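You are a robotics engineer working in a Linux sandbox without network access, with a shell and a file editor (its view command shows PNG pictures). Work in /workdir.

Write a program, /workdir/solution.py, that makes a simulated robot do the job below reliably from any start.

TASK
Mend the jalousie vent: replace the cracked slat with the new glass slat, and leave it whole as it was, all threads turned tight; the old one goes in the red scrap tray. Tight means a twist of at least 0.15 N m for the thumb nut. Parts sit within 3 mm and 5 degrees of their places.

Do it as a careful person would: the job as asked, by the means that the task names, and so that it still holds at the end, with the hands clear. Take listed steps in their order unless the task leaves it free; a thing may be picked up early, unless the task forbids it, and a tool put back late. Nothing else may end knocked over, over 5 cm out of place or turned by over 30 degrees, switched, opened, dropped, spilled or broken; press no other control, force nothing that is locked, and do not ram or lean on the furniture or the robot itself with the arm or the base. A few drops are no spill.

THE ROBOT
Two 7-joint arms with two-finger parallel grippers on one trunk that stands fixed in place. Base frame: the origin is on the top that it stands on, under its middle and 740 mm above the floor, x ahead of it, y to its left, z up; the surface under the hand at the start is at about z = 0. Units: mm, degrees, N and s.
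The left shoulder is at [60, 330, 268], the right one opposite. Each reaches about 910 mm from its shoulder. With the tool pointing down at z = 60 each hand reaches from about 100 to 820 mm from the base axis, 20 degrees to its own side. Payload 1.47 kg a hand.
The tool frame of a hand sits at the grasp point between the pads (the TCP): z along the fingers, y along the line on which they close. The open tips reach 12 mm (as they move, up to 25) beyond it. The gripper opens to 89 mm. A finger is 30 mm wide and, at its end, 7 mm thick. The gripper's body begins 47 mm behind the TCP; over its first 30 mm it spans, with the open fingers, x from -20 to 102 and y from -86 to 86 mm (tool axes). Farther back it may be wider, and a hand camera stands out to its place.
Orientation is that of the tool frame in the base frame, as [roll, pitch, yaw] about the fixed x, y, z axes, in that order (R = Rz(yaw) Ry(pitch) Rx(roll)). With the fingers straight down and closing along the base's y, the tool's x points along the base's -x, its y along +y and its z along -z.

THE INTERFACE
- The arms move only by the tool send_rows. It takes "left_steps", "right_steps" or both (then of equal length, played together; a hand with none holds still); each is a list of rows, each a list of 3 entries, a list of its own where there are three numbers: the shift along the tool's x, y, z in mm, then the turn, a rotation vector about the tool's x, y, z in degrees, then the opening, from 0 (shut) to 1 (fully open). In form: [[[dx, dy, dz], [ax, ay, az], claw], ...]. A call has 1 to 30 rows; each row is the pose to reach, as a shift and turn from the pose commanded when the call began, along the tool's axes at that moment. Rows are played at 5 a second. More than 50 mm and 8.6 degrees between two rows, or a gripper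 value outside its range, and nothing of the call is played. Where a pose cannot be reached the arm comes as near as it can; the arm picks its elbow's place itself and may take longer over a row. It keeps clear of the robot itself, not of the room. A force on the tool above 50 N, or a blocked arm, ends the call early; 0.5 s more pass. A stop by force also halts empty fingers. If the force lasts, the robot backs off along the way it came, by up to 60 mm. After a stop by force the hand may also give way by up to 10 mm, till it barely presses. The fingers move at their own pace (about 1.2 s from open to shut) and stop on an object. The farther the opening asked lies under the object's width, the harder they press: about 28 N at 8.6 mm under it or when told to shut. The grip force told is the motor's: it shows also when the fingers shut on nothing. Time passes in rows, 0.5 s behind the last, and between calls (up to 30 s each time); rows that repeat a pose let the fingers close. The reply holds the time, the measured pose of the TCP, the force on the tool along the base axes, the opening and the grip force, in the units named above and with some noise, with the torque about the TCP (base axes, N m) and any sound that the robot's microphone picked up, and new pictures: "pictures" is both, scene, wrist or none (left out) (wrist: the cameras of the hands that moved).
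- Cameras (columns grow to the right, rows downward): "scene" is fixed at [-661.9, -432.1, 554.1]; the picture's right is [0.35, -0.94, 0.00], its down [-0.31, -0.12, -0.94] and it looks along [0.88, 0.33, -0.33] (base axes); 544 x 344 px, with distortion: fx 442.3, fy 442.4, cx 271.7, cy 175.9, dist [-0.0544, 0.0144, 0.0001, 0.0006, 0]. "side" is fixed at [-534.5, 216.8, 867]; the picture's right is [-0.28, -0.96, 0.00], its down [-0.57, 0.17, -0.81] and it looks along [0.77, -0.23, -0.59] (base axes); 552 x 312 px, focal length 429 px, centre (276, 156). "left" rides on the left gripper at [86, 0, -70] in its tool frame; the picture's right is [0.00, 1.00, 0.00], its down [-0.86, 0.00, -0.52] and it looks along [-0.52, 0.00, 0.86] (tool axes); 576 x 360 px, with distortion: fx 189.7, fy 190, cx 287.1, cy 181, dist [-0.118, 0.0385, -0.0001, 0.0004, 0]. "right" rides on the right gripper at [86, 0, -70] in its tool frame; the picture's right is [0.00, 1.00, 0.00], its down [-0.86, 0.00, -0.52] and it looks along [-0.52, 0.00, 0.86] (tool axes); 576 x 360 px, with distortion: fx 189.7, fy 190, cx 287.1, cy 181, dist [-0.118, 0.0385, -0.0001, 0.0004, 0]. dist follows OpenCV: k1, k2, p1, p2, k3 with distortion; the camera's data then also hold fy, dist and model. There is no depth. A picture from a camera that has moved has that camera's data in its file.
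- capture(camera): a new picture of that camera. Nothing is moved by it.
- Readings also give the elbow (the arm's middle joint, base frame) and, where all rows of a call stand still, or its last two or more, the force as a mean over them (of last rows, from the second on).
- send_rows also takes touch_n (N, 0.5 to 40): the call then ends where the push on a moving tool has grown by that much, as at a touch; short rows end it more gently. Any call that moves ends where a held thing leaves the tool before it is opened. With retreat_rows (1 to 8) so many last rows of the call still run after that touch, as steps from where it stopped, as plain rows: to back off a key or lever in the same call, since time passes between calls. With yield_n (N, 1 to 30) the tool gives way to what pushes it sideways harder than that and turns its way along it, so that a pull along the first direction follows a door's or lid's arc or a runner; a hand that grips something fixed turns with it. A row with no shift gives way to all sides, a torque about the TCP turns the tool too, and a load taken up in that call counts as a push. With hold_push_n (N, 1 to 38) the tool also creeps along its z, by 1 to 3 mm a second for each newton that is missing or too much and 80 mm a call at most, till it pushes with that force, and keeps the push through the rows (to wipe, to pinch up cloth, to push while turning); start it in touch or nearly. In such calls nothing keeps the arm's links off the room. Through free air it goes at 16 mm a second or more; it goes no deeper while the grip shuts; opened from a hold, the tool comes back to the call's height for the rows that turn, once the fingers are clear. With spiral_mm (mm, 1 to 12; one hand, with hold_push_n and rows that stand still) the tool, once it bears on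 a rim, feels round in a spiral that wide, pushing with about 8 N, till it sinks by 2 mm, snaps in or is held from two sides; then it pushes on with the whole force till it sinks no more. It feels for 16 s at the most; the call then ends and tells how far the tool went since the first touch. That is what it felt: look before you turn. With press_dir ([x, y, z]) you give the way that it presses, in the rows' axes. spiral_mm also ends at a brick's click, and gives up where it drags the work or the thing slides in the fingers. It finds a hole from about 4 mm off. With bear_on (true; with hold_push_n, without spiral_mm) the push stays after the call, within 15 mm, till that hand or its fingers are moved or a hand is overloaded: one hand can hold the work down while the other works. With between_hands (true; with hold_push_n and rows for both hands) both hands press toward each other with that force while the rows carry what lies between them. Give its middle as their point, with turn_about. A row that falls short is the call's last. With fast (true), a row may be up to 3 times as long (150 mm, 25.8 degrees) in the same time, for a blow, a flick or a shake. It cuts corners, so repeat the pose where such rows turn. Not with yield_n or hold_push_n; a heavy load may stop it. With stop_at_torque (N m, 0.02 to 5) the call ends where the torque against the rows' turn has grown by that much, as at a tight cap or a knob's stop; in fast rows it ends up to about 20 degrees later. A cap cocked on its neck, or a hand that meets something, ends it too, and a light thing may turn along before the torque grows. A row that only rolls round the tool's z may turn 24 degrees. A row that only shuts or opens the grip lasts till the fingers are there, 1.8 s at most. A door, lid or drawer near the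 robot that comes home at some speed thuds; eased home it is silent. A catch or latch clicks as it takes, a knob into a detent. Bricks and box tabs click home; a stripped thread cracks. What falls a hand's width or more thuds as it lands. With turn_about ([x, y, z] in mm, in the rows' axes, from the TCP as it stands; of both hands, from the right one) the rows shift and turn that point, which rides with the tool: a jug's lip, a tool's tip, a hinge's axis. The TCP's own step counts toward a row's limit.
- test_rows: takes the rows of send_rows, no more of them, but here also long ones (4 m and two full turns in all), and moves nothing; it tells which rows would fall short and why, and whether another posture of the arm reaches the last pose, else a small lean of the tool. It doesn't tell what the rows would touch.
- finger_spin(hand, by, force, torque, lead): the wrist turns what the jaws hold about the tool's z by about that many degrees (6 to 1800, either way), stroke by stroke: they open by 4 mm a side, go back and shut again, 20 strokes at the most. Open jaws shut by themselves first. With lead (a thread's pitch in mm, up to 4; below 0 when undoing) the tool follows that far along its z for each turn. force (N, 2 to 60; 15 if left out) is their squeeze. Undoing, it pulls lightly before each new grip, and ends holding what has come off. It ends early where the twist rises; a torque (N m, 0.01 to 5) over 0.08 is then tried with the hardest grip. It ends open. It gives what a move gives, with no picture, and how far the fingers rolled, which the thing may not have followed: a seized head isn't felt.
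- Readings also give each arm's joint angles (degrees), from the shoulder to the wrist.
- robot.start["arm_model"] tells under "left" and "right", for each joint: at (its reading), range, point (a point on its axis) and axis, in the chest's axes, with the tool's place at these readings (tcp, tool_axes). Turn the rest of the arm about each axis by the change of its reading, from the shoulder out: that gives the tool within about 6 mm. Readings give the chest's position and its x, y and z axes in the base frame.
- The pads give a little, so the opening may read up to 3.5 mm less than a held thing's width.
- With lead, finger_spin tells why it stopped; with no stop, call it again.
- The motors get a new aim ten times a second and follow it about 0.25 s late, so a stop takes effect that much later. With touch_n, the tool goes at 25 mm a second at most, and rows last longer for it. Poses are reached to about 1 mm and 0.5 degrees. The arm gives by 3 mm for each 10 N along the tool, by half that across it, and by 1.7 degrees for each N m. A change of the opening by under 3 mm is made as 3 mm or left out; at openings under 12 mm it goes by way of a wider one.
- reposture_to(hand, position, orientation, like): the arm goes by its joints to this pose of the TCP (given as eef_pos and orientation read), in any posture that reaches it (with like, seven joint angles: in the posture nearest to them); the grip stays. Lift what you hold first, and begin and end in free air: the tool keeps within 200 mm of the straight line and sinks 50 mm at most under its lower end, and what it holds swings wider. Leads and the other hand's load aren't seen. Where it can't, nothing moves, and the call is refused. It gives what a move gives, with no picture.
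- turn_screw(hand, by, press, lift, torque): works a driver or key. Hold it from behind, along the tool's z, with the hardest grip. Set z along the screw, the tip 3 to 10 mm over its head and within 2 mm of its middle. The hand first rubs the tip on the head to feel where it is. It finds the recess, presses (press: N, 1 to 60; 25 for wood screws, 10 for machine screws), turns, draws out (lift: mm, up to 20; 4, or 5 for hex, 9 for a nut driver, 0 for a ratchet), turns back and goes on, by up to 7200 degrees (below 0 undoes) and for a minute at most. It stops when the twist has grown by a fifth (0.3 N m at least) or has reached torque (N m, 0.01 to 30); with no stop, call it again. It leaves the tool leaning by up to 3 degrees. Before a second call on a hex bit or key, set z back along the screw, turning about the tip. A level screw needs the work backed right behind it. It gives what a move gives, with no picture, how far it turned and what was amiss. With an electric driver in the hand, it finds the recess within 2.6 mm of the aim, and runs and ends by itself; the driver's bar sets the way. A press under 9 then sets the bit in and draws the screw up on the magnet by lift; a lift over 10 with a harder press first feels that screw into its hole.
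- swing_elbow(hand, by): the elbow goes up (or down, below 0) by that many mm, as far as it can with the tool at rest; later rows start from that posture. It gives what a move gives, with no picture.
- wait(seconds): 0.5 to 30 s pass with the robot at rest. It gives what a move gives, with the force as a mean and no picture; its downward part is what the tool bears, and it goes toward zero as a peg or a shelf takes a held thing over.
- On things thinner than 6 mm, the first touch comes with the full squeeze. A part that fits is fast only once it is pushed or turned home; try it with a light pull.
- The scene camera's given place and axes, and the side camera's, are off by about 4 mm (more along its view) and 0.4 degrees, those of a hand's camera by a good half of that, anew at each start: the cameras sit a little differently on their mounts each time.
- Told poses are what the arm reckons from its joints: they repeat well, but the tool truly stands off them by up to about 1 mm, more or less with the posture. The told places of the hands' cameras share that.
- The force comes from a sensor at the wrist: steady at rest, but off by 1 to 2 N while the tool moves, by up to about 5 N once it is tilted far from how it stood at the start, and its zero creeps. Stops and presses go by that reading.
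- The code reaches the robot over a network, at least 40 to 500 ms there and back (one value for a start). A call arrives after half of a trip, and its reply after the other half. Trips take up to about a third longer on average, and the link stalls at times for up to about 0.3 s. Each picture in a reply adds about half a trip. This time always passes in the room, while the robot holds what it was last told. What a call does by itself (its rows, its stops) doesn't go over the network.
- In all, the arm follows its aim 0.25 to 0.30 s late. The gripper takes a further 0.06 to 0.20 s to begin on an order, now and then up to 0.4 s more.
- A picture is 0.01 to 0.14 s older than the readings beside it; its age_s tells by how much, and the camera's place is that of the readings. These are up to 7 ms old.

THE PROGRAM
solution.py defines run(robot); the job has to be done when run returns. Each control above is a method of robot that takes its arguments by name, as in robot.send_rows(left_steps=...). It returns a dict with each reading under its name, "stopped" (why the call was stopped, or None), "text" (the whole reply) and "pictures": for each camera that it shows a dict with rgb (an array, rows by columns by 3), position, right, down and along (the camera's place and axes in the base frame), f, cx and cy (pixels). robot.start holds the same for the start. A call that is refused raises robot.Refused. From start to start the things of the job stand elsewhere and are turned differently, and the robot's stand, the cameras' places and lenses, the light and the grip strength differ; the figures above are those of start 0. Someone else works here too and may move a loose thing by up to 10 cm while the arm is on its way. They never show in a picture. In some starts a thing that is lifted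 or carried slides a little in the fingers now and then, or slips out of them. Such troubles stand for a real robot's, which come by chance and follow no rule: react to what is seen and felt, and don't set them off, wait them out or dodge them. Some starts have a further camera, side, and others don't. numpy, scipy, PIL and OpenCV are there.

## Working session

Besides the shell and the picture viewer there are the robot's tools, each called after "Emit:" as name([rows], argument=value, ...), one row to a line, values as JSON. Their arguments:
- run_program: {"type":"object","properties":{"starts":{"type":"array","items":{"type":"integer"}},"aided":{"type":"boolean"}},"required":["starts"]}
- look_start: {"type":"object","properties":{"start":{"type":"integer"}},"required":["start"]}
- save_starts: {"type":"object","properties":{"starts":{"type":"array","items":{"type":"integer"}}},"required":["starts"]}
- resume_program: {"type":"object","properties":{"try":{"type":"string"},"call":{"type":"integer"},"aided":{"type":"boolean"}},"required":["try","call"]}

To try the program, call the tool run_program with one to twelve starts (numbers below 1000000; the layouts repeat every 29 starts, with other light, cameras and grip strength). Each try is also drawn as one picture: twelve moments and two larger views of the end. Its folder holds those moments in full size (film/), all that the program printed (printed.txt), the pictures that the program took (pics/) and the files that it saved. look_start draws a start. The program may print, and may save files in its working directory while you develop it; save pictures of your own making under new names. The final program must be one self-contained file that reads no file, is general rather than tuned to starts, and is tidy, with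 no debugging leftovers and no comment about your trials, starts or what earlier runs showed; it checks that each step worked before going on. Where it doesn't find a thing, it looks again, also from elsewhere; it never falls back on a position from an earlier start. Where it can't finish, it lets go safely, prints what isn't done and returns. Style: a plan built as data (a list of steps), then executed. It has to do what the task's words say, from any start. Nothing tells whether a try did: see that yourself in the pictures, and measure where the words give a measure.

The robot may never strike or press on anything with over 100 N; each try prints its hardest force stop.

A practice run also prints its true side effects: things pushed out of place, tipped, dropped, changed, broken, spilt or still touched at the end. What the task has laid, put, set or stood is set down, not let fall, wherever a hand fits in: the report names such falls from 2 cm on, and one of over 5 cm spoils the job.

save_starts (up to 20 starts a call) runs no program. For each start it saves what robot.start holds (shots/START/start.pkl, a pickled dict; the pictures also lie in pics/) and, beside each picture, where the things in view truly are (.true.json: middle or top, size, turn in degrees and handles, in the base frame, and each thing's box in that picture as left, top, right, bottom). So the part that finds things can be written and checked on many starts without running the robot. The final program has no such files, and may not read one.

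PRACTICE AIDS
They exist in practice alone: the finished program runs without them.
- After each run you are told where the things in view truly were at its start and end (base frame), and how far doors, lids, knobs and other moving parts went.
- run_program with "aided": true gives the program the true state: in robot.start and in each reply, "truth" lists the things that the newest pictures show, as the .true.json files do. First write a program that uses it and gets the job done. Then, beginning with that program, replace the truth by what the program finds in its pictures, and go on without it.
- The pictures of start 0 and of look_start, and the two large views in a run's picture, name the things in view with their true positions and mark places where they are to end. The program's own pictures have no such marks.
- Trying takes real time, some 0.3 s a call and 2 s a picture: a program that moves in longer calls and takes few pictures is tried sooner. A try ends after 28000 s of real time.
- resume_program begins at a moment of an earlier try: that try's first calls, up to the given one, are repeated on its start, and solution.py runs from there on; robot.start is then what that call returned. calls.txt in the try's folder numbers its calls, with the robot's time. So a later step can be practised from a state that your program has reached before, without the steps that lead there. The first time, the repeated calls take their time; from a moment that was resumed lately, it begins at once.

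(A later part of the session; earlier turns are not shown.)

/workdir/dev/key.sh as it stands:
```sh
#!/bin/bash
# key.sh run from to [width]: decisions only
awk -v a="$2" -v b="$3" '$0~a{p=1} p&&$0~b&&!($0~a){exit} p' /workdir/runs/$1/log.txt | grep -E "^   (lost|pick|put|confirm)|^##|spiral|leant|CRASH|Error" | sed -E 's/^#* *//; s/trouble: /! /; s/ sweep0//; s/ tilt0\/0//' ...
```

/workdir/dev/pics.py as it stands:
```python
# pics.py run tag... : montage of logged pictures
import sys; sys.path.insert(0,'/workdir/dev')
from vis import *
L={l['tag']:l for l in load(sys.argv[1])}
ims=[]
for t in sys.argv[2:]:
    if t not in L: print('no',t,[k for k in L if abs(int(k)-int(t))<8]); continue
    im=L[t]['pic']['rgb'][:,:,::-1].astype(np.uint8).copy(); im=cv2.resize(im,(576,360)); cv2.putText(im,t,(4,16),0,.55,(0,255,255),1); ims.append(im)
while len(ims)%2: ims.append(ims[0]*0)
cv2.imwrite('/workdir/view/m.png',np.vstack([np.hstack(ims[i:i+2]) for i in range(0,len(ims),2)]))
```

Emit:
run_program(starts=[130,131,132,133,136,137,141,142,143,144], aided=true)

```text
start 130: the program ran to its end; ended at 1378 s after 624 calls; force stops 0; side effects: none; picture: runs/022_start130/film.png
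truly, at the start (base frame, mm): jalousie frame middle [453.0, -86.0, 53.0], turned -34.0 degrees; glass slat middle [386.0, -41.0, 44.0], turned -34.0 degrees; glass slat middle [431.0, -71.0, 44.0], turned -34.0 degrees; glass slat middle [57.0, 159.0, 48.0], turned 28.0 degrees; glass slat middle [522.0, -133.0, 44.0], turned -34.0 degrees; keeper bar middle [453.0, -86.0, 87.0], turned -34.0 degrees; thumb nut middle [332.0, -5.0, 100.0], turned -34.0 degrees; thumb nut middle [573.0, -166.0, 100.0], turned -34.0 degrees; cracked slat middle [477.0, -102.0, 44.0], turned -34.0 degrees; red scrap tray top [784.0, 64.0, 4.0], turned 12.0 degrees; leaflet middle [402.0, 298.0, 133.0], turned -15.0 degrees
truly, at the end (base frame, mm): jalousie frame middle [451.0, -87.0, 53.0], turned -34.0 degrees; glass slat middle [384.0, -41.0, 44.0], turned -34.0 degrees; glass slat middle [430.0, -72.0, 44.0], turned 146.0 degrees; glass slat middle [475.0, -102.0, 44.0], turned 146.0 degrees; glass slat middle [520.0, -134.0, 44.0], turned -34.0 degrees; keeper bar middle [451.0, -86.0, 86.0], turned -34.0 degrees; thumb nut middle [331.0, -5.0, 100.0], turned -167.0 degrees; thumb nut middle [570.0, -168.0, 100.0], turned 130.0 degrees; cracked slat middle [794.0, 67.0, 7.0], turned 13.0 degrees; red scrap tray top [784.0, 64.0, 4.0], turned 12.0 degrees; leaflet middle [402.0, 298.0, 133.0], turned -15.0 degrees
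  trouble: the keeper bar slipped out of the fingers
  trouble: the cracked slat slipped out of the fingers

start 131: the program ran to its end; ended at 1825 s after 908 calls; force stops 0; side effects: none; picture: runs/022_start131/film.png
truly, at the start (base frame, mm): jalousie frame middle [452.0, 4.0, 53.0], turned 14.0 degrees; glass slat middle [373.0, -15.0, 44.0], turned 14.0 degrees; glass slat middle [427.0, -2.0, 44.0], turned 14.0 degrees; glass slat middle [202.0, 93.0, 48.0], turned 10.0 degrees; glass slat middle [533.0, 25.0, 44.0], turned 14.0 degrees; keeper bar middle [452.0, 4.0, 87.0], turned 14.0 degrees; thumb nut middle [311.0, -31.0, 100.0], turned 14.0 degrees; thumb nut middle [592.0, 40.0, 100.0], turned 14.0 degrees; cracked slat middle [480.0, 12.0, 44.0], turned 14.0 degrees; red scrap tray top [776.0, 42.0, 4.0], turned 177.0 degrees; leaflet middle [486.0, 310.0, 133.0], turned -6.0 degrees; slat holder middle [202.0, 93.0, 17.0], turned 10.0 degrees
truly, at the end (base frame, mm): jalousie frame middle [452.0, 5.0, 53.0], turned 14.0 degrees; glass slat middle [373.0, -15.0, 44.0], turned 14.0 degrees; glass slat middle [427.0, -1.0, 44.0], turned -166.0 degrees; glass slat middle [480.0, 12.0, 44.0], turned -166.0 degrees; glass slat middle [533.0, 25.0, 44.0], turned 14.0 degrees; keeper bar middle [452.0, 5.0, 86.0], turned 14.0 degrees; thumb nut middle [311.0, -31.0, 100.0], turned -109.0 degrees; thumb nut middle [592.0, 40.0, 100.0], turned -175.0 degrees; cracked slat middle [782.0, 38.0, 7.0], turned -3.0 degrees; red scrap tray top [776.0, 42.0, 4.0], turned 177.0 degrees; leaflet middle [486.0, 310.0, 133.0], turned -6.0 degrees
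  trouble: the new slat slipped out of the fingers
  trouble: the jaws shut to 71 mm, not on the new slat
  trouble: the first nut slipped out of the fingers
  trouble: the first nut can't be put there as it is held
  trouble: the first nut doesn't lie as it should

start 132: the program ran to its end; ended at 1265 s after 577 calls; force stops 0; side effects: none; picture: runs/022_start132/film.png
truly, at the start (base frame, mm): jalousie frame middle [517.0, -89.0, 53.0], turned 36.0 degrees; glass slat middle [451.0, -136.0, 44.0], turned 36.0 degrees; glass slat middle [496.0, -104.0, 44.0], turned 36.0 degrees; glass slat middle [259.0, -38.0, 48.0], turned -9.0 degrees; glass slat middle [585.0, -41.0, 44.0], turned 36.0 degrees; keeper bar middle [517.0, -89.0, 87.0], turned 36.0 degrees; thumb nut middle [399.0, -174.0, 100.0], turned 36.0 degrees; thumb nut middle [635.0, -5.0, 100.0], turned 36.0 degrees; cracked slat middle [541.0, -72.0, 44.0], turned 36.0 degrees; red scrap tray top [910.0, 147.0, 4.0], turned -36.0 degrees; leaflet middle [479.0, 323.0, 133.0], turned -2.0 degrees; slat holder middle [259.0, -38.0, 17.0], turned -9.0 degrees
truly, at the end (base frame, mm): jalousie frame middle [516.0, -89.0, 53.0], turned 35.0 degrees; glass slat middle [450.0, -136.0, 44.0], turned 35.0 degrees; glass slat middle [495.0, -104.0, 44.0], turned 35.0 degrees; glass slat middle [540.0, -72.0, 44.0], turned -145.0 degrees; glass slat middle [585.0, -40.0, 44.0], turned 35.0 degrees; keeper bar middle [516.0, -89.0, 86.0], turned 35.0 degrees; thumb nut middle [398.0, -173.0, 100.0], turned -97.0 degrees; thumb nut middle [634.0, -5.0, 100.0], turned 72.0 degrees; cracked slat middle [915.0, 141.0, 7.0], turned 139.0 degrees; red scrap tray top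 [910.0, 147.0, 4.0], turned -36.0 degrees; leaflet middle [479.0, 323.0, 133.0], turned -2.0 degrees
  trouble: the second nut slipped out of the fingers
  trouble: the second nut doesn't lie as it should
  trouble: the cracked slat slipped out of the fingers

start 133: the program ran to its end; ended at 1670 s after 698 calls; force stops 0; side effects: none; picture: runs/022_start133/film.png
truly, at the start (base frame, mm): jalousie frame middle [383.0, -306.0, 53.0], turned -23.0 degrees; glass slat middle [308.0, -275.0, 44.0], turned -23.0 degrees; glass slat middle [359.0, -296.0, 44.0], turned -23.0 degrees; glass slat middle [187.0, -31.0, 48.0], turned -31.0 degrees; glass slat middle [460.0, -339.0, 44.0], turned -23.0 degrees; keeper bar middle [383.0, -306.0, 87.0], turned -23.0 degrees; thumb nut middle [249.0, -250.0, 100.0], turned -23.0 degrees; thumb nut middle [516.0, -362.0, 100.0], turned -23.0 degrees; cracked slat middle [410.0, -317.0, 44.0], turned -23.0 degrees; red scrap tray top [654.0, -466.0, 4.0], turned -54.0 degrees; leaflet middle [544.0, 22.0, 133.0], turned -43.0 degrees; slat holder middle [187.0, -31.0, 17.0], turned -31.0 degrees; scrap tray middle [654.0, -466.0, 18.0], turned -54.0 degrees
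truly, at the end (base frame, mm): jalousie frame middle [382.0, -305.0, 53.0], turned -23.0 degrees; glass slat middle [308.0, -273.0, 44.0], turned -23.0 degrees; glass slat middle [359.0, -295.0, 44.0], turned -23.0 degrees; glass slat middle [409.0, -317.0, 44.0], turned -23.0 degrees; glass slat middle [382.0, -460.0, 3.0], turned -112.0 degrees; keeper bar middle [295.0, 26.0, 6.0], turned 127.0 degrees; thumb nut middle [315.0, -83.0, 8.0], turned -82.0 degrees; thumb nut middle [425.0, -126.0, 8.0], turned -52.0 degrees; cracked slat middle [674.0, -466.0, 7.0], turned -28.0 degrees; red scrap tray top [654.0, -465.0, 4.0], turned -54.0 degrees
  trouble: the new slat slipped out of the fingers
  trouble: the jaws shut to 10 mm, not on the new slat
  trouble: neither hand can take the slat 4
Not done: put the slat 4 back; put the keeper bar back; tighten the fi

start 136: the program ran to its end; ended at 919 s after 445 calls; force stops 0; side effects: none; picture: runs/022_start136/film.png
truly, at the start (base frame, mm): jalousie frame middle [269.0, -152.0, 53.0], turned -94.0 degrees; glass slat middle [274.0, -71.0, 44.0], turned -94.0 degrees; glass slat middle [270.0, -126.0, 44.0], turned -94.0 degrees; glass slat middle [61.0, 131.0, 48.0], turned -61.0 degrees; glass slat middle [264.0, -236.0, 44.0], turned -94.0 degrees; keeper bar middle [269.0, -152.0, 87.0], turned -94.0 degrees; thumb nut middle [278.0, -7.0, 100.0], turned -94.0 degrees; thumb nut middle [260.0, -297.0, 100.0], turned -94.0 degrees; cracked slat middle [267.0, -181.0, 44.0], turned -94.0 degrees; red scrap tray top [577.0, -332.0, 4.0], turned -13.0 degrees; leaflet middle [582.0, 55.0, 133.0], turned -41.0 degrees; scrap tray middle [577.0, -332.0, 18.0], turned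 -13.0 degrees
truly, at the end (base frame, mm): jalousie frame middle [268.0, -152.0, 53.0], turned -93.0 degrees; glass slat middle [273.0, -71.0, 44.0], turned -93.0 degrees; glass slat middle [270.0, -126.0, 44.0], turned -93.0 degrees; glass slat middle [61.0, 131.0, 48.0], turned -61.0 degrees; glass slat middle [263.0, -236.0, 44.0], turned -93.0 degrees; keeper bar middle [94.0, -51.0, 6.0], turned -123.0 degrees; thumb nut middle [452.0, -103.0, 8.0], turned -153.0 degrees; thumb nut middle [403.0, -201.0, 8.0], turned -154.0 degrees; cracked slat middle [312.0, -411.0, 3.0], turned 94.0 degrees; red scrap tray top [528.0, -342.0, 4.0], turned 2.0 degrees; scrap tray middle [528.0, -342.0, 18.0], turned 2.0 degrees; leaflet middle [582.0, 55.0, 133.0], turned -41.0 degrees
  trouble: the second nut slipped out of the fingers
  trouble: something is in the way
  trouble: the scrap tray has moved
Not done: lay the cracked slat in the scrap tray; fit the new slat; pu

start 137: the program ran to its end; ended at 1872 s after 836 calls; force stops 0; side effects: none; picture: runs/022_start137/film.png
truly, at the start (base frame, mm): jalousie frame middle [642.0, -34.0, 53.0], turned 66.0 degrees; glass slat middle [610.0, -108.0, 44.0], turned 66.0 degrees; glass slat middle [632.0, -58.0, 44.0], turned 66.0 degrees; glass slat middle [195.0, -77.0, 48.0], turned -24.0 degrees; glass slat middle [676.0, 43.0, 44.0], turned 66.0 degrees; keeper bar middle [642.0, -34.0, 87.0], turned 66.0 degrees; thumb nut middle [584.0, -167.0, 100.0], turned 66.0 degrees; thumb nut middle [701.0, 98.0, 100.0], turned 66.0 degrees; cracked slat middle [654.0, -8.0, 44.0], turned 66.0 degrees; red scrap tray top [873.0, 4.0, 4.0], turned 3.0 degrees; slat holder middle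 [195.0, -77.0, 17.0], turned -24.0 degrees; leaflet middle [629.0, 326.0, 133.0], turned -5.0 degrees
truly, at the end (base frame, mm): jalousie frame middle [642.0, -34.0, 53.0], turned 66.0 degrees; glass slat middle [609.0, -108.0, 44.0], turned 66.0 degrees; glass slat middle [631.0, -57.0, 44.0], turned 66.0 degrees; glass slat middle [653.0, -7.0, 44.0], turned 66.0 degrees; glass slat middle [675.0, 43.0, 44.0], turned 66.0 degrees; keeper bar middle [643.0, -34.0, 86.0], turned 66.0 degrees; thumb nut middle [584.0, -167.0, 100.0], turned -102.0 degrees; thumb nut middle [700.0, 99.0, 100.0], turned 81.0 degrees; cracked slat middle [887.0, 1.0, 7.0], turned -175.0 degrees; red scrap tray top [874.0, 4.0, 4.0], turned 3.0 degrees; leaflet middle [629.0, 326.0, 133.0], turned -5.0 degrees
  trouble: the new slat slipped out of the fingers
  trouble: the first nut slipped out of the fingers
  trouble: the first nut isn't where it was seen
  trouble: the first nut can't be put there as it is held
  trouble: the first nut doesn't lie as it should

start 141: the program ran to its end; ended at 1118 s after 537 calls; force stops 0; side effects: none; picture: runs/022_start141/film.png
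truly, at the start (base frame, mm): jalousie frame middle [513.0, -67.0, 53.0], turned -33.0 degrees; glass slat middle [446.0, -22.0, 44.0], turned -33.0 degrees; glass slat middle [492.0, -53.0, 44.0], turned -33.0 degrees; glass slat middle [219.0, -47.0, 48.0], turned -31.0 degrees; glass slat middle [584.0, -113.0, 44.0], turned -33.0 degrees; keeper bar middle [513.0, -67.0, 87.0], turned -33.0 degrees; thumb nut middle [392.0, 13.0, 100.0], turned -33.0 degrees; thumb nut middle [634.0, -146.0, 100.0], turned -33.0 degrees; cracked slat middle [538.0, -83.0, 44.0], turned -33.0 degrees; red scrap tray top [817.0, 12.0, 4.0], turned -8.0 degrees; slat holder middle [219.0, -47.0, 17.0], turned -31.0 degrees; leaflet middle [567.0, 299.0, 133.0], turned -11.0 degrees
truly, at the end (base frame, mm): jalousie frame middle [510.0, -72.0, 53.0], turned -35.0 degrees; glass slat middle [444.0, -26.0, 44.0], turned -35.0 degrees; glass slat middle [489.0, -57.0, 44.0], turned -35.0 degrees; glass slat middle [535.0, -88.0, 44.0], turned 145.0 degrees; glass slat middle [580.0, -120.0, 44.0], turned -35.0 degrees; keeper bar middle [511.0, -71.0, 86.0], turned -35.0 degrees; thumb nut middle [392.0, 11.0, 100.0], turned 106.0 degrees; thumb nut middle [629.0, -155.0, 100.0], turned 161.0 degrees; cracked slat middle [829.0, 14.0, 7.0], turned -2.0 degrees; red scrap tray top [817.0, 12.0, 4.0], turned -8.0 degrees; leaflet middle [567.0, 299.0, 133.0], turned -11.0 degrees
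  trouble: the new slat slipped out of the fingers
  trouble: the first nut slipped out of the fingers

start 142: the program ran to its end; ended at 2962 s after 1103 calls; force stops 0; side effects: none; picture: runs/022_start142/film.png
truly, at the start (base frame, mm): jalousie frame middle [464.0, 1.0, 53.0], turned 45.0 degrees; glass slat middle [407.0, -56.0, 44.0], turned 45.0 degrees; glass slat middle [446.0, -17.0, 44.0], turned 45.0 degrees; glass slat middle [207.0, 94.0, 48.0], turned -33.0 degrees; glass slat middle [524.0, 61.0, 44.0], turned 45.0 degrees; keeper bar middle [464.0, 1.0, 87.0], turned 45.0 degrees; thumb nut middle [362.0, -101.0, 100.0], turned 45.0 degrees; thumb nut middle [567.0, 104.0, 100.0], turned 45.0 degrees; cracked slat middle [485.0, 22.0, 44.0], turned 45.0 degrees; red scrap tray top [885.0, -65.0, 4.0], turned -23.0 degrees; slat holder middle [207.0, 94.0, 17.0], turned -33.0 degrees; leaflet middle [617.0, 308.0, 133.0], turned -2.0 degrees
truly, at the end (base frame, mm): jalousie frame middle [464.0, 1.0, 53.0], turned 45.0 degrees; glass slat middle [471.0, -3.0, 3.0], turned -43.0 degrees; glass slat middle [607.0, -184.0, 3.0], turned -75.0 degrees; glass slat middle [213.0, -119.0, 3.0], turned -137.0 degrees; glass slat middle [333.0, 166.0, 3.0], turned -133.0 degrees; keeper bar middle [527.0, -84.0, 11.0], turned 46.0 degrees; thumb nut middle [317.0, -231.0, 8.0], turned 32.0 degrees; thumb nut middle [677.0, 128.0, 8.0], turned -105.0 degrees; cracked slat middle [899.0, -69.0, 7.0], turned 160.0 degrees; red scrap tray top [885.0, -65.0, 4.0], turned -23.0 degrees; leaflet middle [617.0, 308.0, 133.0], turned -2.0 degrees
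  trouble: the vent isn't where it was seen
  trouble: the cracked slat slipped out of the fingers
  trouble: the right hand doesn't get round the cracked slat
  trouble: the cracked slat has slid in the fingers
  trouble: the keeper bar slipped out of the fingers

start 143: the program ran to its end; ended at 1458 s after 609 calls; force stops 0; side effects: none; picture: runs/022_start143/film.png
truly, at the start (base frame, mm): jalousie frame middle [592.0, -14.0, 53.0], turned -34.0 degrees; glass slat middle [526.0, 32.0, 44.0], turned -34.0 degrees; glass slat middle [571.0, 1.0, 44.0], turned -34.0 degrees; glass slat middle [283.0, 173.0, 48.0], turned 31.0 degrees; glass slat middle [662.0, -61.0, 44.0], turned -34.0 degrees; keeper bar middle [592.0, -14.0, 87.0], turned -34.0 degrees; thumb nut middle [473.0, 69.0, 100.0], turned -34.0 degrees; thumb nut middle [712.0, -96.0, 100.0], turned -34.0 degrees; cracked slat middle [617.0, -30.0, 44.0], turned -34.0 degrees; red scrap tray top [881.0, 31.0, 4.0], turned -8.0 degrees; slat holder middle [283.0, 173.0, 17.0], turned 31.0 degrees; leaflet middle [607.0, 281.0, 133.0], turned 1.0 degrees
truly, at the end (base frame, mm): jalousie frame middle [592.0, -14.0, 53.0], turned -35.0 degrees; glass slat middle [525.0, 32.0, 44.0], turned -35.0 degrees; glass slat middle [570.0, 1.0, 44.0], turned -35.0 degrees; glass slat middle [616.0, -30.0, 44.0], turned 145.0 degrees; glass slat middle [661.0, -61.0, 44.0], turned -35.0 degrees; keeper bar middle [593.0, -13.0, 86.0], turned -34.0 degrees; thumb nut middle [472.0, 68.0, 100.0], turned 72.0 degrees; thumb nut middle [711.0, -96.0, 100.0], turned -31.0 degrees; cracked slat middle [887.0, 30.0, 7.0], turned -6.0 degrees; red scrap tray top [881.0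, 31.0, 4.0], turned -8.0 degrees; leaflet middle [607.0, 281.0, 133.0], turned 1.0 degrees
  trouble: the second nut slipped out of the fingers
  trouble: the second nut doesn't lie as it should
  trouble: the second nut can't be found
  trouble: the new slat slipped out of the fingers
  trouble: the new slat has slid in the fingers

start 144: the program ran to its end; ended at 1219 s after 596 calls; force stops 0; side effects: none; picture: runs/022_start144/film.png
truly, at the start (base frame, mm): jalousie frame middle [529.0, -68.0, 53.0], turned -32.0 degrees; glass slat middle [461.0, -25.0, 44.0], turned -32.0 degrees; glass slat middle [507.0, -54.0, 44.0], turned -32.0 degrees; glass slat middle [216.0, 38.0, 48.0], turned -28.0 degrees; glass slat middle [600.0, -113.0, 44.0], turned -32.0 degrees; keeper bar middle [529.0, -68.0, 87.0], turned -32.0 degrees; thumb nut middle [407.0, 10.0, 100.0], turned -32.0 degrees; thumb nut middle [652.0, -145.0, 100.0], turned -32.0 degrees; cracked slat middle [554.0, -83.0, 44.0], turned -32.0 degrees; red scrap tray top [845.0, 54.0, 4.0], turned 11.0 degrees; slat holder middle [216.0, 38.0, 17.0], turned -28.0 degrees; leaflet middle [626.0, 324.0, 133.0], turned -6.0 degrees
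truly, at the end (base frame, mm): jalousie frame middle [529.0, -67.0, 53.0], turned -32.0 degrees; glass slat middle [461.0, -24.0, 44.0], turned -32.0 degrees; glass slat middle [507.0, -53.0, 44.0], turned -32.0 degrees; glass slat middle [553.0, -83.0, 44.0], turned -32.0 degrees; glass slat middle [600.0, -113.0, 44.0], turned -32.0 degrees; keeper bar middle [530.0, -67.0, 86.0], turned -33.0 degrees; thumb nut middle [406.0, 10.0, 100.0], turned -54.0 degrees; thumb nut middle [651.0, -145.0, 100.0], turned -108.0 degrees; cracked slat middle [856.0, 55.0, 7.0], turned 10.0 degrees; red scrap tray top [845.0, 54.0, 4.0], turned 11.0 degrees; leaflet middle [626.0, 324.0, 133.0], turned -6.0 degrees
  trouble: the cracked slat slipped out of the fingers
  trouble: the first nut slipped out of the fingers
```

```bash
cd /workdir; rm -f dev/trial.py; dev/key.sh 022_start136 "lay the cracked" zzzz 150 | head -24; grep -E "follow@.*tray|STOP.*|leant" runs/022_start136/log.txt | tail -22 | cut -c1-170
```

```text
lay the cracked slat in the scrap tray
pick cracked slat from Clips by right cost0.2 grasp[56 0 77 -0 40 0] way[-0.0 -0.5 0.9]
FORCED DROP cracked slat [268.3 -210.4 90.9]
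put cracked slat in Tray cost0.3 seat[615.2 -337.7 6.5 76.9] tilt52
! something is in the way
put cracked slat in Tray cost0.4 seat[617.1 -342.3 7.5 76.7] tilt52
! the scrap tray has moved
put cracked slat in Tray cost0.6 seat[597.0 -339.0 7.1 77.8] tilt52
! something is in the way
put cracked slat in Tray cost1.4 seat[596.4 -338.0 7.5 77.7] tilt52
! the scrap tray has moved
put cracked slat in Tray cost0.9 seat[485.9 -317.8 6.7 78.9] tilt45
! something is in the way
put cracked slat in Tray cost1.5 seat[572.8 -332.8 6.1 79.3] tilt52
! the scrap tray has moved
put cracked slat in Tray cost1.1 seat[616.6 -336.1 6.3 -88.4] tilt52
! something is in the way
put cracked slat in Tray cost1.9 seat[616.7 -336.4 7.1 91.2] tilt52
! the scrap tray has moved
put cracked slat in Tray cost1.1 seat[497.6 -339.5 7.1 90.4] tilt45
! something is in the way
put cracked slat in Tray cost1.5 seat[585.4 -337.8 6.1 90.4] tilt52
! something is in the way
put cracked slat in Tray cost1.9 seat[602.1 -339.7 7.1 89.5] tilt52
   follow@275 scrap tray far d[-0.1 0.0 0.8 -0.4] s0.50 n83 f0.97 a32213 err[-1.3 0.7 0.2] tilt0/0
277 t563 r 15x[17.4 45.3 31.5] {'touch_n': 6}-> [547.8 -379.4 86.5] F[0.5 0.6 -0.2] Mz0.05 g5.9 STOP the force on the tool changed by as much as w 
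   follow@286 scrap tray far d[33.1 1.2 0.1 -0.8] s0.62 n92 f0.97 a41332 err[-2.4 -0.2 0.4] tilt0/0
   follow@295 scrap tray far d[-1.8 -1.0 -1.0 0.0] s0.58 n96 f0.95 a31717 err[-0.6 0.9 0.4] tilt0/0
297 t601 r 15x[19.9 41.0 35.8] {'touch_n': 6}-> [561.8 -296.5 95.6] F[0.0 -1.1 -0.8] Mz-0.06 g5.9 STOP the force on the tool changed by as much as w 
   follow@306 scrap tray far d[-16.7 1.3 0.9 -0.9] s0.78 n129 f0.94 a25807 err[-1.9 0.6 -0.5] tilt0/0
308 t619 r 15x[17.2 -45.1 31.6] {'touch_n': 6}-> [532.3 -297.7 85.6] F[0.4 -0.4 -0.5] Mz-0.19 g5.9 STOP the force on the tool changed by as much as w 
   follow@317 scrap tray far d[27.8 3.5 -0.3 2.5] s0.67 n102 f0.97 a39189 err[-1.8 -0.6 0.1] tilt0/0
   follow@327 scrap tray far d[-1.9 -1.7 -0.5 -0.1] s0.55 n91 f0.94 a31141 err[0.1 1.2 -0.0] tilt0/0
329 t653 r 15x[18.9 41.7 37.1] {'touch_n': 6}-> [551.8 -297.3 97.3] F[0.6 -0.8 -0.3] Mz-0.09 g5.9 STOP the force on the tool changed by as much as w 
   follow@338 scrap tray far d[-20.9 -0.7 2.0 -0.7] s0.56 n94 f0.91 a35539 err[1.9 2.6 0.3] tilt0/0
   follow@346 scrap tray far d[1.9 2.4 -2.1 0.6] s0.55 n91 f0.98 a32360 err[-0.0 0.2 0.8] tilt0/0
348 t682 r 15x[16.7 46.0 31.9] {'touch_n': 6}-> [527.6 -384.9 84.6] F[1.2 0.1 -1.1] Mz0.02 g5.9 STOP the force on the tool changed by as much as w 
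355 t699 r 14x[15.0 39.9 30.4] {'touch_n': 6}-> [388.0 -386.8 84.6] F[1.0 -0.5 0.2] Mz-0.16 g5.9 STOP the force on the tool changed by as much as w 
361 t711 r 13x[14.2 39.8 29.7] {'touch_n': 6}-> [387.8 -386.4 84.2] F[1.3 -0.7 0.6] Mz-0.08 g5.9 STOP the force on the tool changed by as much as w 
368 t728 r 13x[14.7 -39.4 30.3] {'touch_n': 6}-> [363.2 -358.7 82.9] F[1.1 -0.9 0.5] Mz-0.11 g5.9 STOP the force on the tool changed by as much as w 
375 t743 r 13x[14.6 -39.8 29.9] {'touch_n': 6}-> [363.1 -357.1 80.5] F[0.2 -0.8 -0.3] Mz-0.09 g5.9 STOP the force on the tool changed by as much as w 
386 t765 r 14x[14.5 -39.8 30.5] {'touch_n': 6}-> [361.7 -358.1 77.8] F[0.4 -0.9 0.3] Mz-0.10 g6.2 STOP the force on the tool changed by as much as w 
392 t780 r 14x[13.6 40.2 31.1] {'touch_n': 6}-> [387.6 -385.0 77.6] F[0.5 -0.9 0.1] Mz-0.09 g6.2 STOP the force on the tool changed by as much as w 
398 t794 r 14x[12.9 40.0 31.0] {'touch_n': 6}-> [403.2 -411.2 77.3] F[0.8 -0.1 0.1] Mz-0.11 g6.2 STOP the force on the tool changed by as much as w 
404 t809 r 13x[11.9 -39.6 30.9] {'touch_n': 6}-> [363.2 -358.8 73.0] F[0.7 -1.7 0.5] Mz-0.09 g6.2 STOP the force on the tool changed by as much as w 
413 t828 r 14x[11.3 40.1 31.7] {'touch_n': 6}-> [388.2 -401.4 74.8] F[0.5 -0.7 0.5] Mz-0.13 g6.2 STOP the force on the tool changed by as much as w 
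```

```bash
cd /workdir && dev/key.sh 022_start133 "fit the new" zzzz 150 | head -42
```

```text
fit the new slat
pick new slat from Holder by right cost0.0 grasp[6 0 80 -0 20 0] way[0.0 0.0 1.0] sweep70
put new slat in Clips cost0.0 seat[392.5 -309.3 12.7 67.3] tilt31
FORCED DROP new slat [439.7 -328.8 99.4]
! the new slat slipped out of the fingers
lost@266 new slat [426.7 -323.8 35.6 67.2] s0.40 n76 f0.80 a6121 err[-4.3 1.2 7.6 0.2] tilt44/143
lost@274 new slat [431.1 -323.9 35.8 67.3] s0.37 n136 f0.85 a5684 err[0.1 1.1 7.8 0.3] tilt44/45
2 pick None
lay the slat 4 aside
pick slat 4 from Clips by right cost0.1 grasp[25 0 81 -0 0 0] way[0.5 -0.2 0.9]
put slat 4 in Table cost4.6 seat[369.0 -493.9 5.3 157.2] tilt50
lost@310 slat 4 [380.7 -460.9 3.1 -22.1] s0.85 n287 f0.77 a7551 err[-1.3 -0.9 0.1 -0.1] tilt90/94
lost@317 slat 4 [380.4 -460.8 3.0 -22.2] s0.86 n573 f0.76 a7512 err[-1.6 -0.8 0.0 -0.2] tilt90/94
fit the new slat
lost@328 new slat [423.6 -323.7 27.9 -110.5] s0.26 n76 f0.66 a5587 err[0.6 -2.7 3.9 2.5] tilt53/127
lost@337 new slat [423.4 -319.2 24.1 -113.0] s0.31 n145 f0.76 a6720 err[0.4 1.8 0.1 0.0] tilt53/127
pick new slat from Anywhere by right cost4.4 grasp[31 0 80 -0 20 0] way[0.5 -0.3 0.8]
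confirm@343 new slat d[1.0 -1.0 0.3 -0.3 -0.1 -0.2] s0.48 n44 f0.97 a2218 err[0.2 0.9 -0.7 -0.0] tilt53/127
confirm@346 new slat d[0.0 -1.3 -0.5 -0.4 0.6 -0.1] s0.50 n33 f0.92 a1575 err[1.2 1.0 -0.5 0.6] tilt53/127
! the jaws shut to 10 mm, not on the new slat
lost@368 new slat [418.2 -315.5 32.9 -113.2] s0.37 n89 f0.86 a11330 err[-4.8 5.5 8.9 -0.2] tilt53/74
lost@376 new slat [422.4 -319.2 24.2 -113.3] s0.28 n150 f0.92 a10745 err[-0.6 1.8 0.2 -0.3] tilt53/53
pick new slat from Anywhere by right cost4.6 grasp[-31 0 80 -0 -20 -0] way[0.5 -0.3 0.8]
confirm@382 new slat d[-0.2 0.7 -0.2 -0.6 -0.3 0.1] s0.41 n48 f0.97 a4552 err[0.0 2.0 -0.8 0.1] tilt53/53
confirm@385 new slat d[1.5 0.3 2.1 -0.3 -0.2 0.1] s0.38 n36 f0.96 a4495 err[0.6 -0.3 1.1 -0.1] tilt53/53
put new slat in Clips cost0.2 seat[389.8 -309.4 12.1 66.8] tilt31
confirm@409 new slat d[-1.3 -0.1 -0.2 0.2 -1.4 0.1] s0.32 n25 f1.00 a1546 err[-0.7 -1.9 0.1 -0.7] tilt31/31
put the slat 4 back
lost@421 slat 4 [380.6 -460.7 3.1 157.8] s0.82 n276 f0.73 a7281 err[-1.4 -0.7 0.1 -0.2] tilt90/95
lost@428 slat 4 [380.6 -460.6 3.5 157.7] s0.81 n549 f0.73 a7146 err[-1.4 -0.6 0.5 -0.3] tilt90/95
2 pick None
! neither hand can take the slat 4
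lost@441 slat 4 [380.8 -461.1 3.2 -22.6] s0.85 n156 f1.00 a10600 err[-1.2 -1.1 0.2 -0.6] tilt90/90
lost@448 slat 4 [381.0 -461.1 3.1 -22.6] s0.89 n285 f0.99 a8856 err[-1.0 -1.1 0.1 -0.6] tilt90/90
2 pick None
! neither hand can take the slat 4
lost@462 slat 4 [380.8 -461.3 5.0 -22.3] s0.77 n247 f0.80 a7910 err[-1.2 -1.3 2.0 -0.3] tilt90/91
lost@469 slat 4 [381.1 -460.5 5.2 157.5] s0.71 n433 f0.81 a7117 err[-0.9 -0.5 2.2 -0.5] tilt90/90
2 pick None
! neither hand can take the slat 4
lost@483 slat 4 [381.0 -461.5 5.4 -22.7] s0.87 n193 f0.99 a14148 err[-1.0 -1.5 2.4 -0.7] tilt90/91
lost@490 slat 4 [380.8 -461.5 5.0 157.1] s0.80 n342 f0.99 a13497 err[-1.2 -1.5 2.0 -0.9] tilt90/86
```

```bash
cd /workdir && cat dev/t_state.py | cut -c1-220; dev/key.sh 022_start142 "undo the second" zzzz 130 | grep -v "^confirm" | awk '!/^lost/ || (++n%2==0)' | head -64
```

```text
exec(open('/workdir/dev/t_why.py').read().split("if __name__")[0])
def state(run,tag):
    """Worker with the things as logged at that picture."""
    w=world(int(run.split('start')[1])%29); l=[l for l in pickle.load(open(f'runs/{run}/log.pkl','rb')) if l['tag']==str(tag)][0]
    sc=w.scene; by={t.name:t for t in sc.things}; by.update(w.hands)
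    for h in w.hands.values(): setj(h,vec(*l['read'][h.name+'_joint angles'])); h.gap=l['read'][h.name+'_finger_gap']
    for t,(n,local,b) in zip(sc.things,l['things']):
        t.local,t.bearer=local,by.get(b)
        if b is None and isinstance(t.kind,Part): t.place=Anywhere(sc)
        if b in HANDS: w.hand=by[b]; w.hand.load=t
    return w,l
def picks(part): return [lane for seat,cost in part.kind.either_way(part.pose) for grasp,_ in part.place.grasps(part) for lane in part.place.lanes_out(part,seat,grasp,cost)]
undo the second thumb nut
pick second nut from Stud by left cost0.5 grasp[0 0 28 -0 0 0] way[-0.0 0.0 1.0] sweep240
put second nut in Table cost1.1 seat[676.5 127.7 0.0 -45.1] tilt0
take the keeper bar off
pick keeper bar from Posts by right cost0.0 grasp[62 0 28 -0 0 0] way[-0.0 0.0 1.0]
put keeper bar in Table cost0.8 seat[568.9 -147.3 0.0 44.9] tilt0
lay the cracked slat in the scrap tray
pick cracked slat from Clips by left cost0.2 grasp[0 0 81 -0 0 0] way[0.4 0.4 0.9]
! the cracked slat slipped out of the fingers
lost@291 cracked slat [483.7 22.5 44.6 134.9] s0.35 n214 f0.56 a3592 err[-1.3 0.5 0.6 -0.1] tilt31/31
pick cracked slat from Clips by left cost0.4 grasp[0 0 81 -0 0 0] way[0.4 0.4 0.9]
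! the vent isn't where it was seen
pick cracked slat from Clips by left cost0.6 grasp[0 0 81 -0 0 0] way[0.4 0.4 0.9]
! the vent isn't where it was seen
pick cracked slat from Clips by left cost0.4 grasp[6 0 80 -0 20 0] way[0.4 0.4 0.9]
put cracked slat in Tray None
FORCED DROP cracked slat [516.7 53.7 128.4]
! the cracked slat slipped out of the fingers
lost@369 cracked slat [492.9 49.2 45.5 114.9] s0.15 n85 f0.71 a4450 err[-1.1 0.2 0.5 -34.1] tilt64/64
pick cracked slat from Anywhere by left cost7.5 grasp[-71 -15 38 88 -20 -20] way[-0.4 -0.1 0.9]
put cracked slat in Tray None
! the right hand doesn't get round the cracked slat
put cracked slat in Tray None
! the cracked slat has slid in the fingers
put cracked slat in Tray None
put cracked slat in Tray cost0.1 seat[925.3 -76.2 6.5 66.7] tilt52
fit the new slat
pick new slat from Holder by left cost2.0 grasp[6 0 80 -0 20 0] way[0.0 0.0 1.0] sweep70
put new slat in Clips cost0.0 seat[470.7 8.5 12.1 -45.1] tilt31
put the keeper bar back
pick keeper bar from Table by left cost0.0 grasp[-62 0 28 -0 -0 180] way[-0.0 0.0 1.0]
put keeper bar in Posts cost0.0 seat[464.3 0.7 80.8 45.0] tilt0
FORCED DROP keeper bar [518.8 -72.1 129.4]
! the keeper bar slipped out of the fingers
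lost@537 keeper bar [525.1 -84.3 12.2 46.0] s0.77 n659 f0.82 a3549 err[-1.9 -0.3 1.2 -0.0] tilt90/88
2 pick None
lay the slat 4 aside
pick slat 4 from Clips by left cost0.1 grasp[25 0 81 -0 0 0] way[0.4 0.4 0.9]
put slat 4 in Table cost4.0 seat[357.5 190.7 5.3 -45.0] tilt50
lost@581 slat 4 [332.2 165.6 2.8 136.7] s0.92 n630 f0.91 a9668 err[-0.8 -0.4 -0.2 -0.3] tilt90/87
put the keeper bar back
lost@600 keeper bar [525.9 -84.6 10.5 46.0] s0.73 n722 f0.92 a4368 err[-1.1 -0.6 -0.5 -0.0] tilt90/91
2 pick None
lay the new slat aside
pick new slat from Clips by left cost0.0 grasp[6 0 80 -0 20 0] way[0.4 0.4 0.9]
! the new slat slipped out of the fingers
lost@639 new slat [483.6 22.3 44.6 134.8] s0.40 n235 f0.58 a3826 err[-1.4 0.3 0.6 -0.2] tilt30/30
pick new slat from Clips by left cost0.1 grasp[6 0 80 -0 20 0] way[0.4 0.4 0.9]
put new slat in Table cost3.9 seat[188.8 -147.2 5.3 135.0] tilt50
lost@677 new slat [212.4 -119.0 2.5 -47.5] s0.85 n587 f0.99 a10799 err[-0.6 0.0 -0.5 -0.5] tilt90/90
put the keeper bar back
lost@696 keeper bar [525.8 -84.6 10.0 46.0] s0.72 n721 f0.91 a4301 err[-1.2 -0.6 -1.0 -0.0] tilt90/91
2 pick None
lay the slat 2 aside
pick slat 2 from Clips by left cost0.0 grasp[0 0 81 -0 0 0] way[0.4 0.4 0.9]
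! the vent isn't where it was seen
pick slat 2 from Clips by right cost0.0 grasp[6 0 80 -0 20 0] way[0.4 0.4 0.9]
put slat 2 in Table cost3.5 seat[620.4 -216.5 5.3 -164.9] tilt50
lost@760 slat 2 [605.6 -184.5 3.1 -165.5] s0.82 n558 f0.79 a8308 err[-1.4 -0.5 0.1 -0.5] tilt90/89
put the keeper bar back
lost@779 keeper bar [525.7 -84.8 10.2 46.0] s0.72 n718 f0.90 a4273 err[-1.3 -0.8 -0.8 -0.0] tilt90/91
2 pick None
lay the slat 1 aside
pick slat 1 from Clips by right cost0.0 grasp[0 0 81 -0 0 0] way[0.4 0.4 0.9]
```

```bash
cd /workdir; grep -h "follow@.*NO" runs/02[012]_*/log.txt | cut -c1-140; grep -h "follow@.*vent" runs/02[12]_*/log.txt | sed -E 's/.* s([0-9.]+) n([0-9]+).*/\1 \2/' | sort -n | head -12 | tr '\n' ';'; python3 dev/pics.py 022_start142 $(grep -h "follow@.*vent.*NO" runs/022_start142/log.txt | sed -E 's/.*@([0-9]+).*/\1/' | head -4)
```

```text
   follow@253 slat holder far d[-0.5 -2.9 0.0 0.1] s0.05 n8 f0.46 a100 NO err[198.5 -200.0 10.8] tilt0/0
   follow@353 second nut d[0.0 -0.0 0.0 0.0] s0.00 n0 f-1.00 a-634 NO err[41.3 -38.1 0.0 -0.0] tilt0/0
   follow@42 vent d[-0.1 0.1 0.6 -0.0] s0.29 n150 f0.00 a0 NO err[0.3 -0.2 -0.1] tilt0/0
   follow@64 vent d[0.0 -0.3 -0.2 -0.2] s0.29 n179 f0.00 a0 NO err[0.6 0.2 -0.2] tilt0/0
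   follow@87 vent d[-0.1 0.2 0.5 -0.1] s0.28 n165 f0.00 a0 NO err[0.2 0.2 -0.1] tilt0/0
   follow@297 vent d[0.2 -0.2 -0.1 0.0] s0.29 n183 f0.00 a0 NO err[0.4 -0.2 0.0] tilt0/0
   follow@318 vent d[0.1 0.0 0.0 -0.1] s0.29 n187 f0.00 a0 NO err[0.3 -0.1 -0.1] tilt0/0
   follow@706 vent d[0.0 -0.4 0.1 -0.3] s0.19 n89 f0.00 a0 NO err[0.5 -0.8 -0.4] tilt0/0
0.19 89;0.28 165;0.29 150;0.29 179;0.29 183;0.29 187;0.30 200;0.32 213;0.32 214;0.33 155;0.34 179;0.34 293;
```

View /workdir/view/m.png

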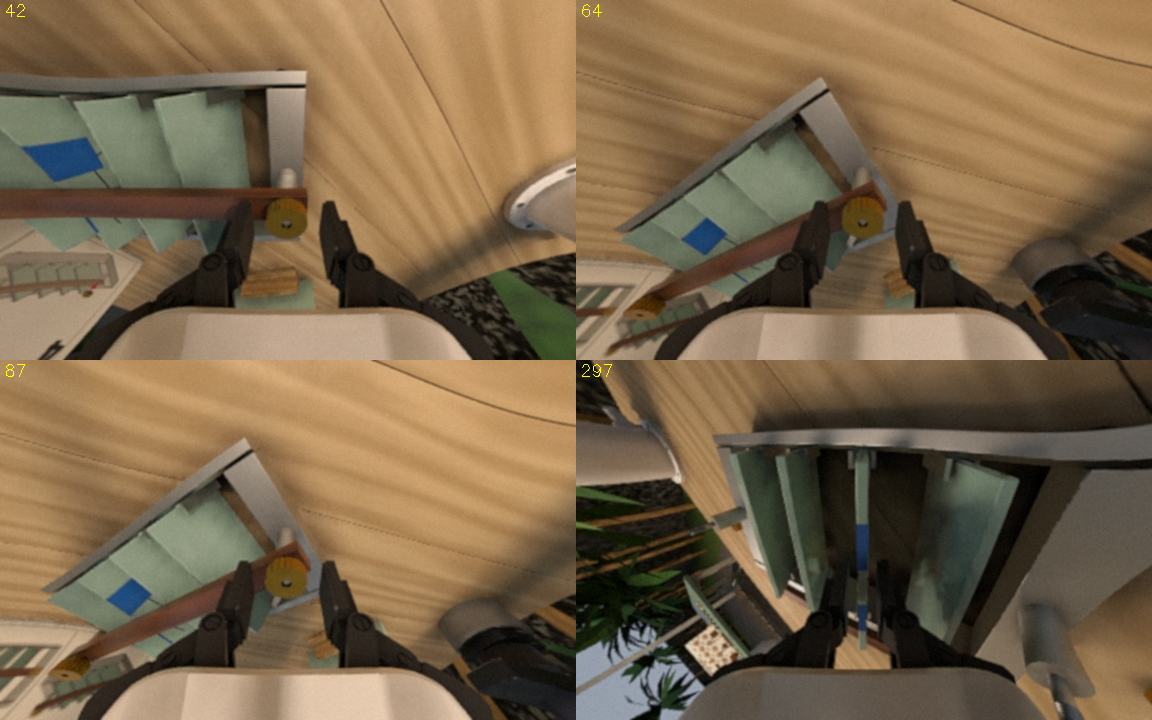

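```bash
cd /workdir && sed -n 53,74p src/24_fit.py; for r in runs/01[5789]_* runs/02[012]_*; do [ -f $r/log.txt ] && grep -h "follow@.*vent" $r/log.txt | sed -E 's/.* s([0-9.]+) n([0-9]+).*/\1/' | sort -n | awk -v r=${r#*start} '{a[NR]=$1} END{if(NR) printf "%s:%s/%s ", r,a[1],a[int((NR+1)/2)]}'; done; echo; cat dev/t_col.py | head -20; cat dev/col_fit.py | head -30
```

```text
    edges, pixels, colours = edges[seen], pixels[seen], shape.edge_colours[seen]
    if not len(edges):
        return np.zeros((0, 3)), np.zeros((0, 2)), np.zeros((0, 2)), np.zeros(0)
    along = view.project(carry(pose, edges[:, 0] + edges[:, 1]), camera)[0] - pixels
    outward = unit(along[:, ::-1] * (1, -1) + 1e-9)
    outward *= np.sign(np.sum(outward * (pixels - view.project(carry(pose, edges[:, 4]), camera)[0]), axis=1))[:, None]
    offsets = np.arange(-reach - 2, reach + 2.1, 0.5)
    line = pixels[:, None] + offsets[:, None] * outward[:, None]
    strip = [line + side * outward[:, None, ::-1] * (1, -1) for side in (-1, 0, 1)]
    rgb = np.mean([sample(view.rgb, row) for row in strip], axis=0)
    colour = np.zeros(line.shape[:2])
    for name in set(colours):
        colour[colours == name] = sample(view.maps[name], line[colours == name])
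    steep = np.linalg.norm(rgb[:, 5:-3] - rgb[:, 3:-5], axis=2) + 1e-6
    ends = np.clip(colour[:, :-8] - colour[:, 8:], 0, 1)
    best = np.clip(np.argmax(steep * ends * np.exp(-0.5 * (offsets[4:-4] / reach) ** 2), axis=1), 2, steep.shape[1] - 3)
    rows, near = np.arange(len(best))[:, None], best[:, None] + np.arange(-2, 3)
    crest = np.maximum(steep[rows, near] - 0.6 * steep[rows, near].max(axis=1, keepdims=True), 0)
    offset = np.sum(crest * offsets[4:-4][near], axis=1) / crest.sum(axis=1)
    weight = np.clip(2 * ends[rows[:, 0], best] - 0.5, 0, 1) * np.clip(steep[rows[:, 0], best] / 12, 0, 1)
    return edges[:, 0], pixels + offset[:, None] * outward, outward, weight * np.clip(np.linalg.norm(along, axis=1) * 2, 0, 1) ** 0.5

58:0.61/0.68 59:0.42/0.68 62:0.55/0.68 66:0.39/0.68 69:0.52/0.68 77:0.42/0.57 79:0.64/0.69 84:0.54/0.63 60:0.42/0.67 61:0.57/0.75 63:0.67/0.72 65:0.62/0.72 67:0.54/0.70 88:0.63/0.69 89:0.57/0.68 90:0.55/0.71 91:0.65/0.68 92:0.62/0.66 94:0.61/0.70 95:0.38/0.71 97:0.53/0.69 12:0.56/0.75 15:0.57/0.68 17:0.49/0.69 20:0.37/0.71 22:0.57/0.63 23:0.49/0.75 24:0.56/0.67 27:0.61/0.69 28:0.61/0.71 117:0.61/0.68 119:0.58/0.68 124:0.45/0.72 129:0.60/0.70 41:0.51/0.69 44:0.38/0.68 46:0.56/0.67 52:0.51/0.69 53:0.58/0.68 56:0.56/0.65 130:0.56/0.71 131:0.43/0.65 132:0.57/0.68 133:0.61/0.69 136:0.44/0.72 137:0.58/0.67 141:0.58/0.70 142:0.19/0.44 143:0.53/0.67 144:0.62/0.71 
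import pickle,sys,time
sys.path.insert(0,'dev')
from mont import mont
for f in ['00_head','10_geometry','20_views']: exec(open(f'/workdir/src/{f}.py').read())
PAL=dict(wood=(150,190,220),oak=(40,90,140),yellow=(0,255,255),brown=(120,0,160),red=(0,0,255),glass=(0,255,0),white=(255,255,255),blue=(255,0,0),leaf=(0,90,0),black=(0,0,0))
def paint(v): return sum(v.maps[k][...,None]*np.array(c) for k,c in PAL.items()).astype(np.uint8)
if __name__=='__main__':
  ims=[]
  for r,i in [('007_start8',0),('007_start14',1),('007_start18',3),('007_start21',3),('006_start15',1),('006_start15',27),('007_start174',-3),('003_start0',9)]:
    l=pickle.load(open(f'runs/{r}/log.pkl','rb'))[i]; t=time.time(); v=View(l['pic']); print(time.time()-t)
    ims+=[l['pic']['rgb'][:,:,::-1],paint(v)]
  mont([cv2.resize(i,None,fx=.8,fy=.8) for i in ims],4,'view/m.png')
import numpy as np,sys
from scipy.optimize import minimize
X=np.concatenate([np.load(a) for a in sys.argv[1:]]); rng=np.random.default_rng(0); X=X[rng.choice(len(X),120000,replace=False)]
S=np.array([1,1,.12]); F=X[:,:3]*S; y=X[:,3].astype(int)
init={'yellow':[(.08,-.5,0),(.15,-.9,-.4),(-.08,-.3,.4)],'brown':[(.19,.07,-.55),(.28,-.08,-.8),(.05,.25,-.1)],'red':[(.65,.1,-.8)],
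'glass':[(-.24,.11,-.1),(-.15,.05,-.3),(-.2,.2,.3)],'white':[(-.11,.19,.1),(-.08,.14,-.4)],'blue':[(-.5,.6,-.5)],
'other':[(0,0,-.1),(.12,-.2,-.5),(-.05,.08,-.2),(-.3,-.3,-.9),(-.1,.2,-1.4),(-.45,-.1,-.5),(.06,-.1,-.6)]}
names=list(init); cls=np.concatenate([[i]*len(v) for i,v in enumerate(init.values())]); P0=np.concatenate([v for v in init.values()])*S
allow=np.zeros((len(X),len(cls)),bool)
for lab,c in((0,0),(1,1),(2,2),(3,3),(4,4),(6,6),(9,6)): allow[np.ix_(y==lab,cls==c)]=True
notwood=(y==9)&(np.linalg.norm(F[:,:2],axis=1)>.14); allow[np.ix_(notwood,(cls==4)|(cls==5))]=True
W=np.where(y==9,1.,np.where(y==4,1.,2.))
def prob(P,T):
    d=((F[:,None]-P)**2).sum(2); e=np.exp((d.min(1,keepdims=True)-d)/T); return e/e.sum(1,keepdims=True)
def report(P,T):
    p=prob(P,T); ok=(p*allow).sum(1)>.5
    out=[]
    for lab in(0,1,2,3,4,6,9):
        per=[ok[(y==lab)&(X[:,4]==r)].mean() for r in np.unique(X[:,4]) if ((y==lab)&(X[:,4]==r)).sum()>30]; out.append('%d:%.2f/%.2f'%(lab,ok[y==lab].mean(),min(per)))
    print(' '.join(out))
T=.005
def loss(p):
    P=p.reshape(-1,3); q=prob(P,T); a=(q*allow).sum(1); L=-(W*np.log(a+.03)).sum()
    g=(q*allow-q*a[:,None])*(W/(a+.03))[:,None]
    G=-2/T*(g.T@F-g.sum(0)[:,None]*P); lam=15000*np.where(cls==5,100,1)[:,None]
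    return L+(lam*(P-P0)**2).sum(),(G+2*lam*(P-P0)).ravel()
report(P0,T); P=minimize(loss,P0.ravel(),jac=True,method='L-BFGS-B',options=dict(maxiter=120)).x.reshape(-1,3); P=np.round(P/S,2); report(P*S,T)
for i,n in enumerate(names): print('    "%s": [%s],'%(n,', '.join('(%g, %g, %g)'%(a+0,b+0,round(c,1)+0) for a,b,c in P[cls==i])))
report(np.c_[P[:,:2],P[:,2].round(1)]*S,T)
```

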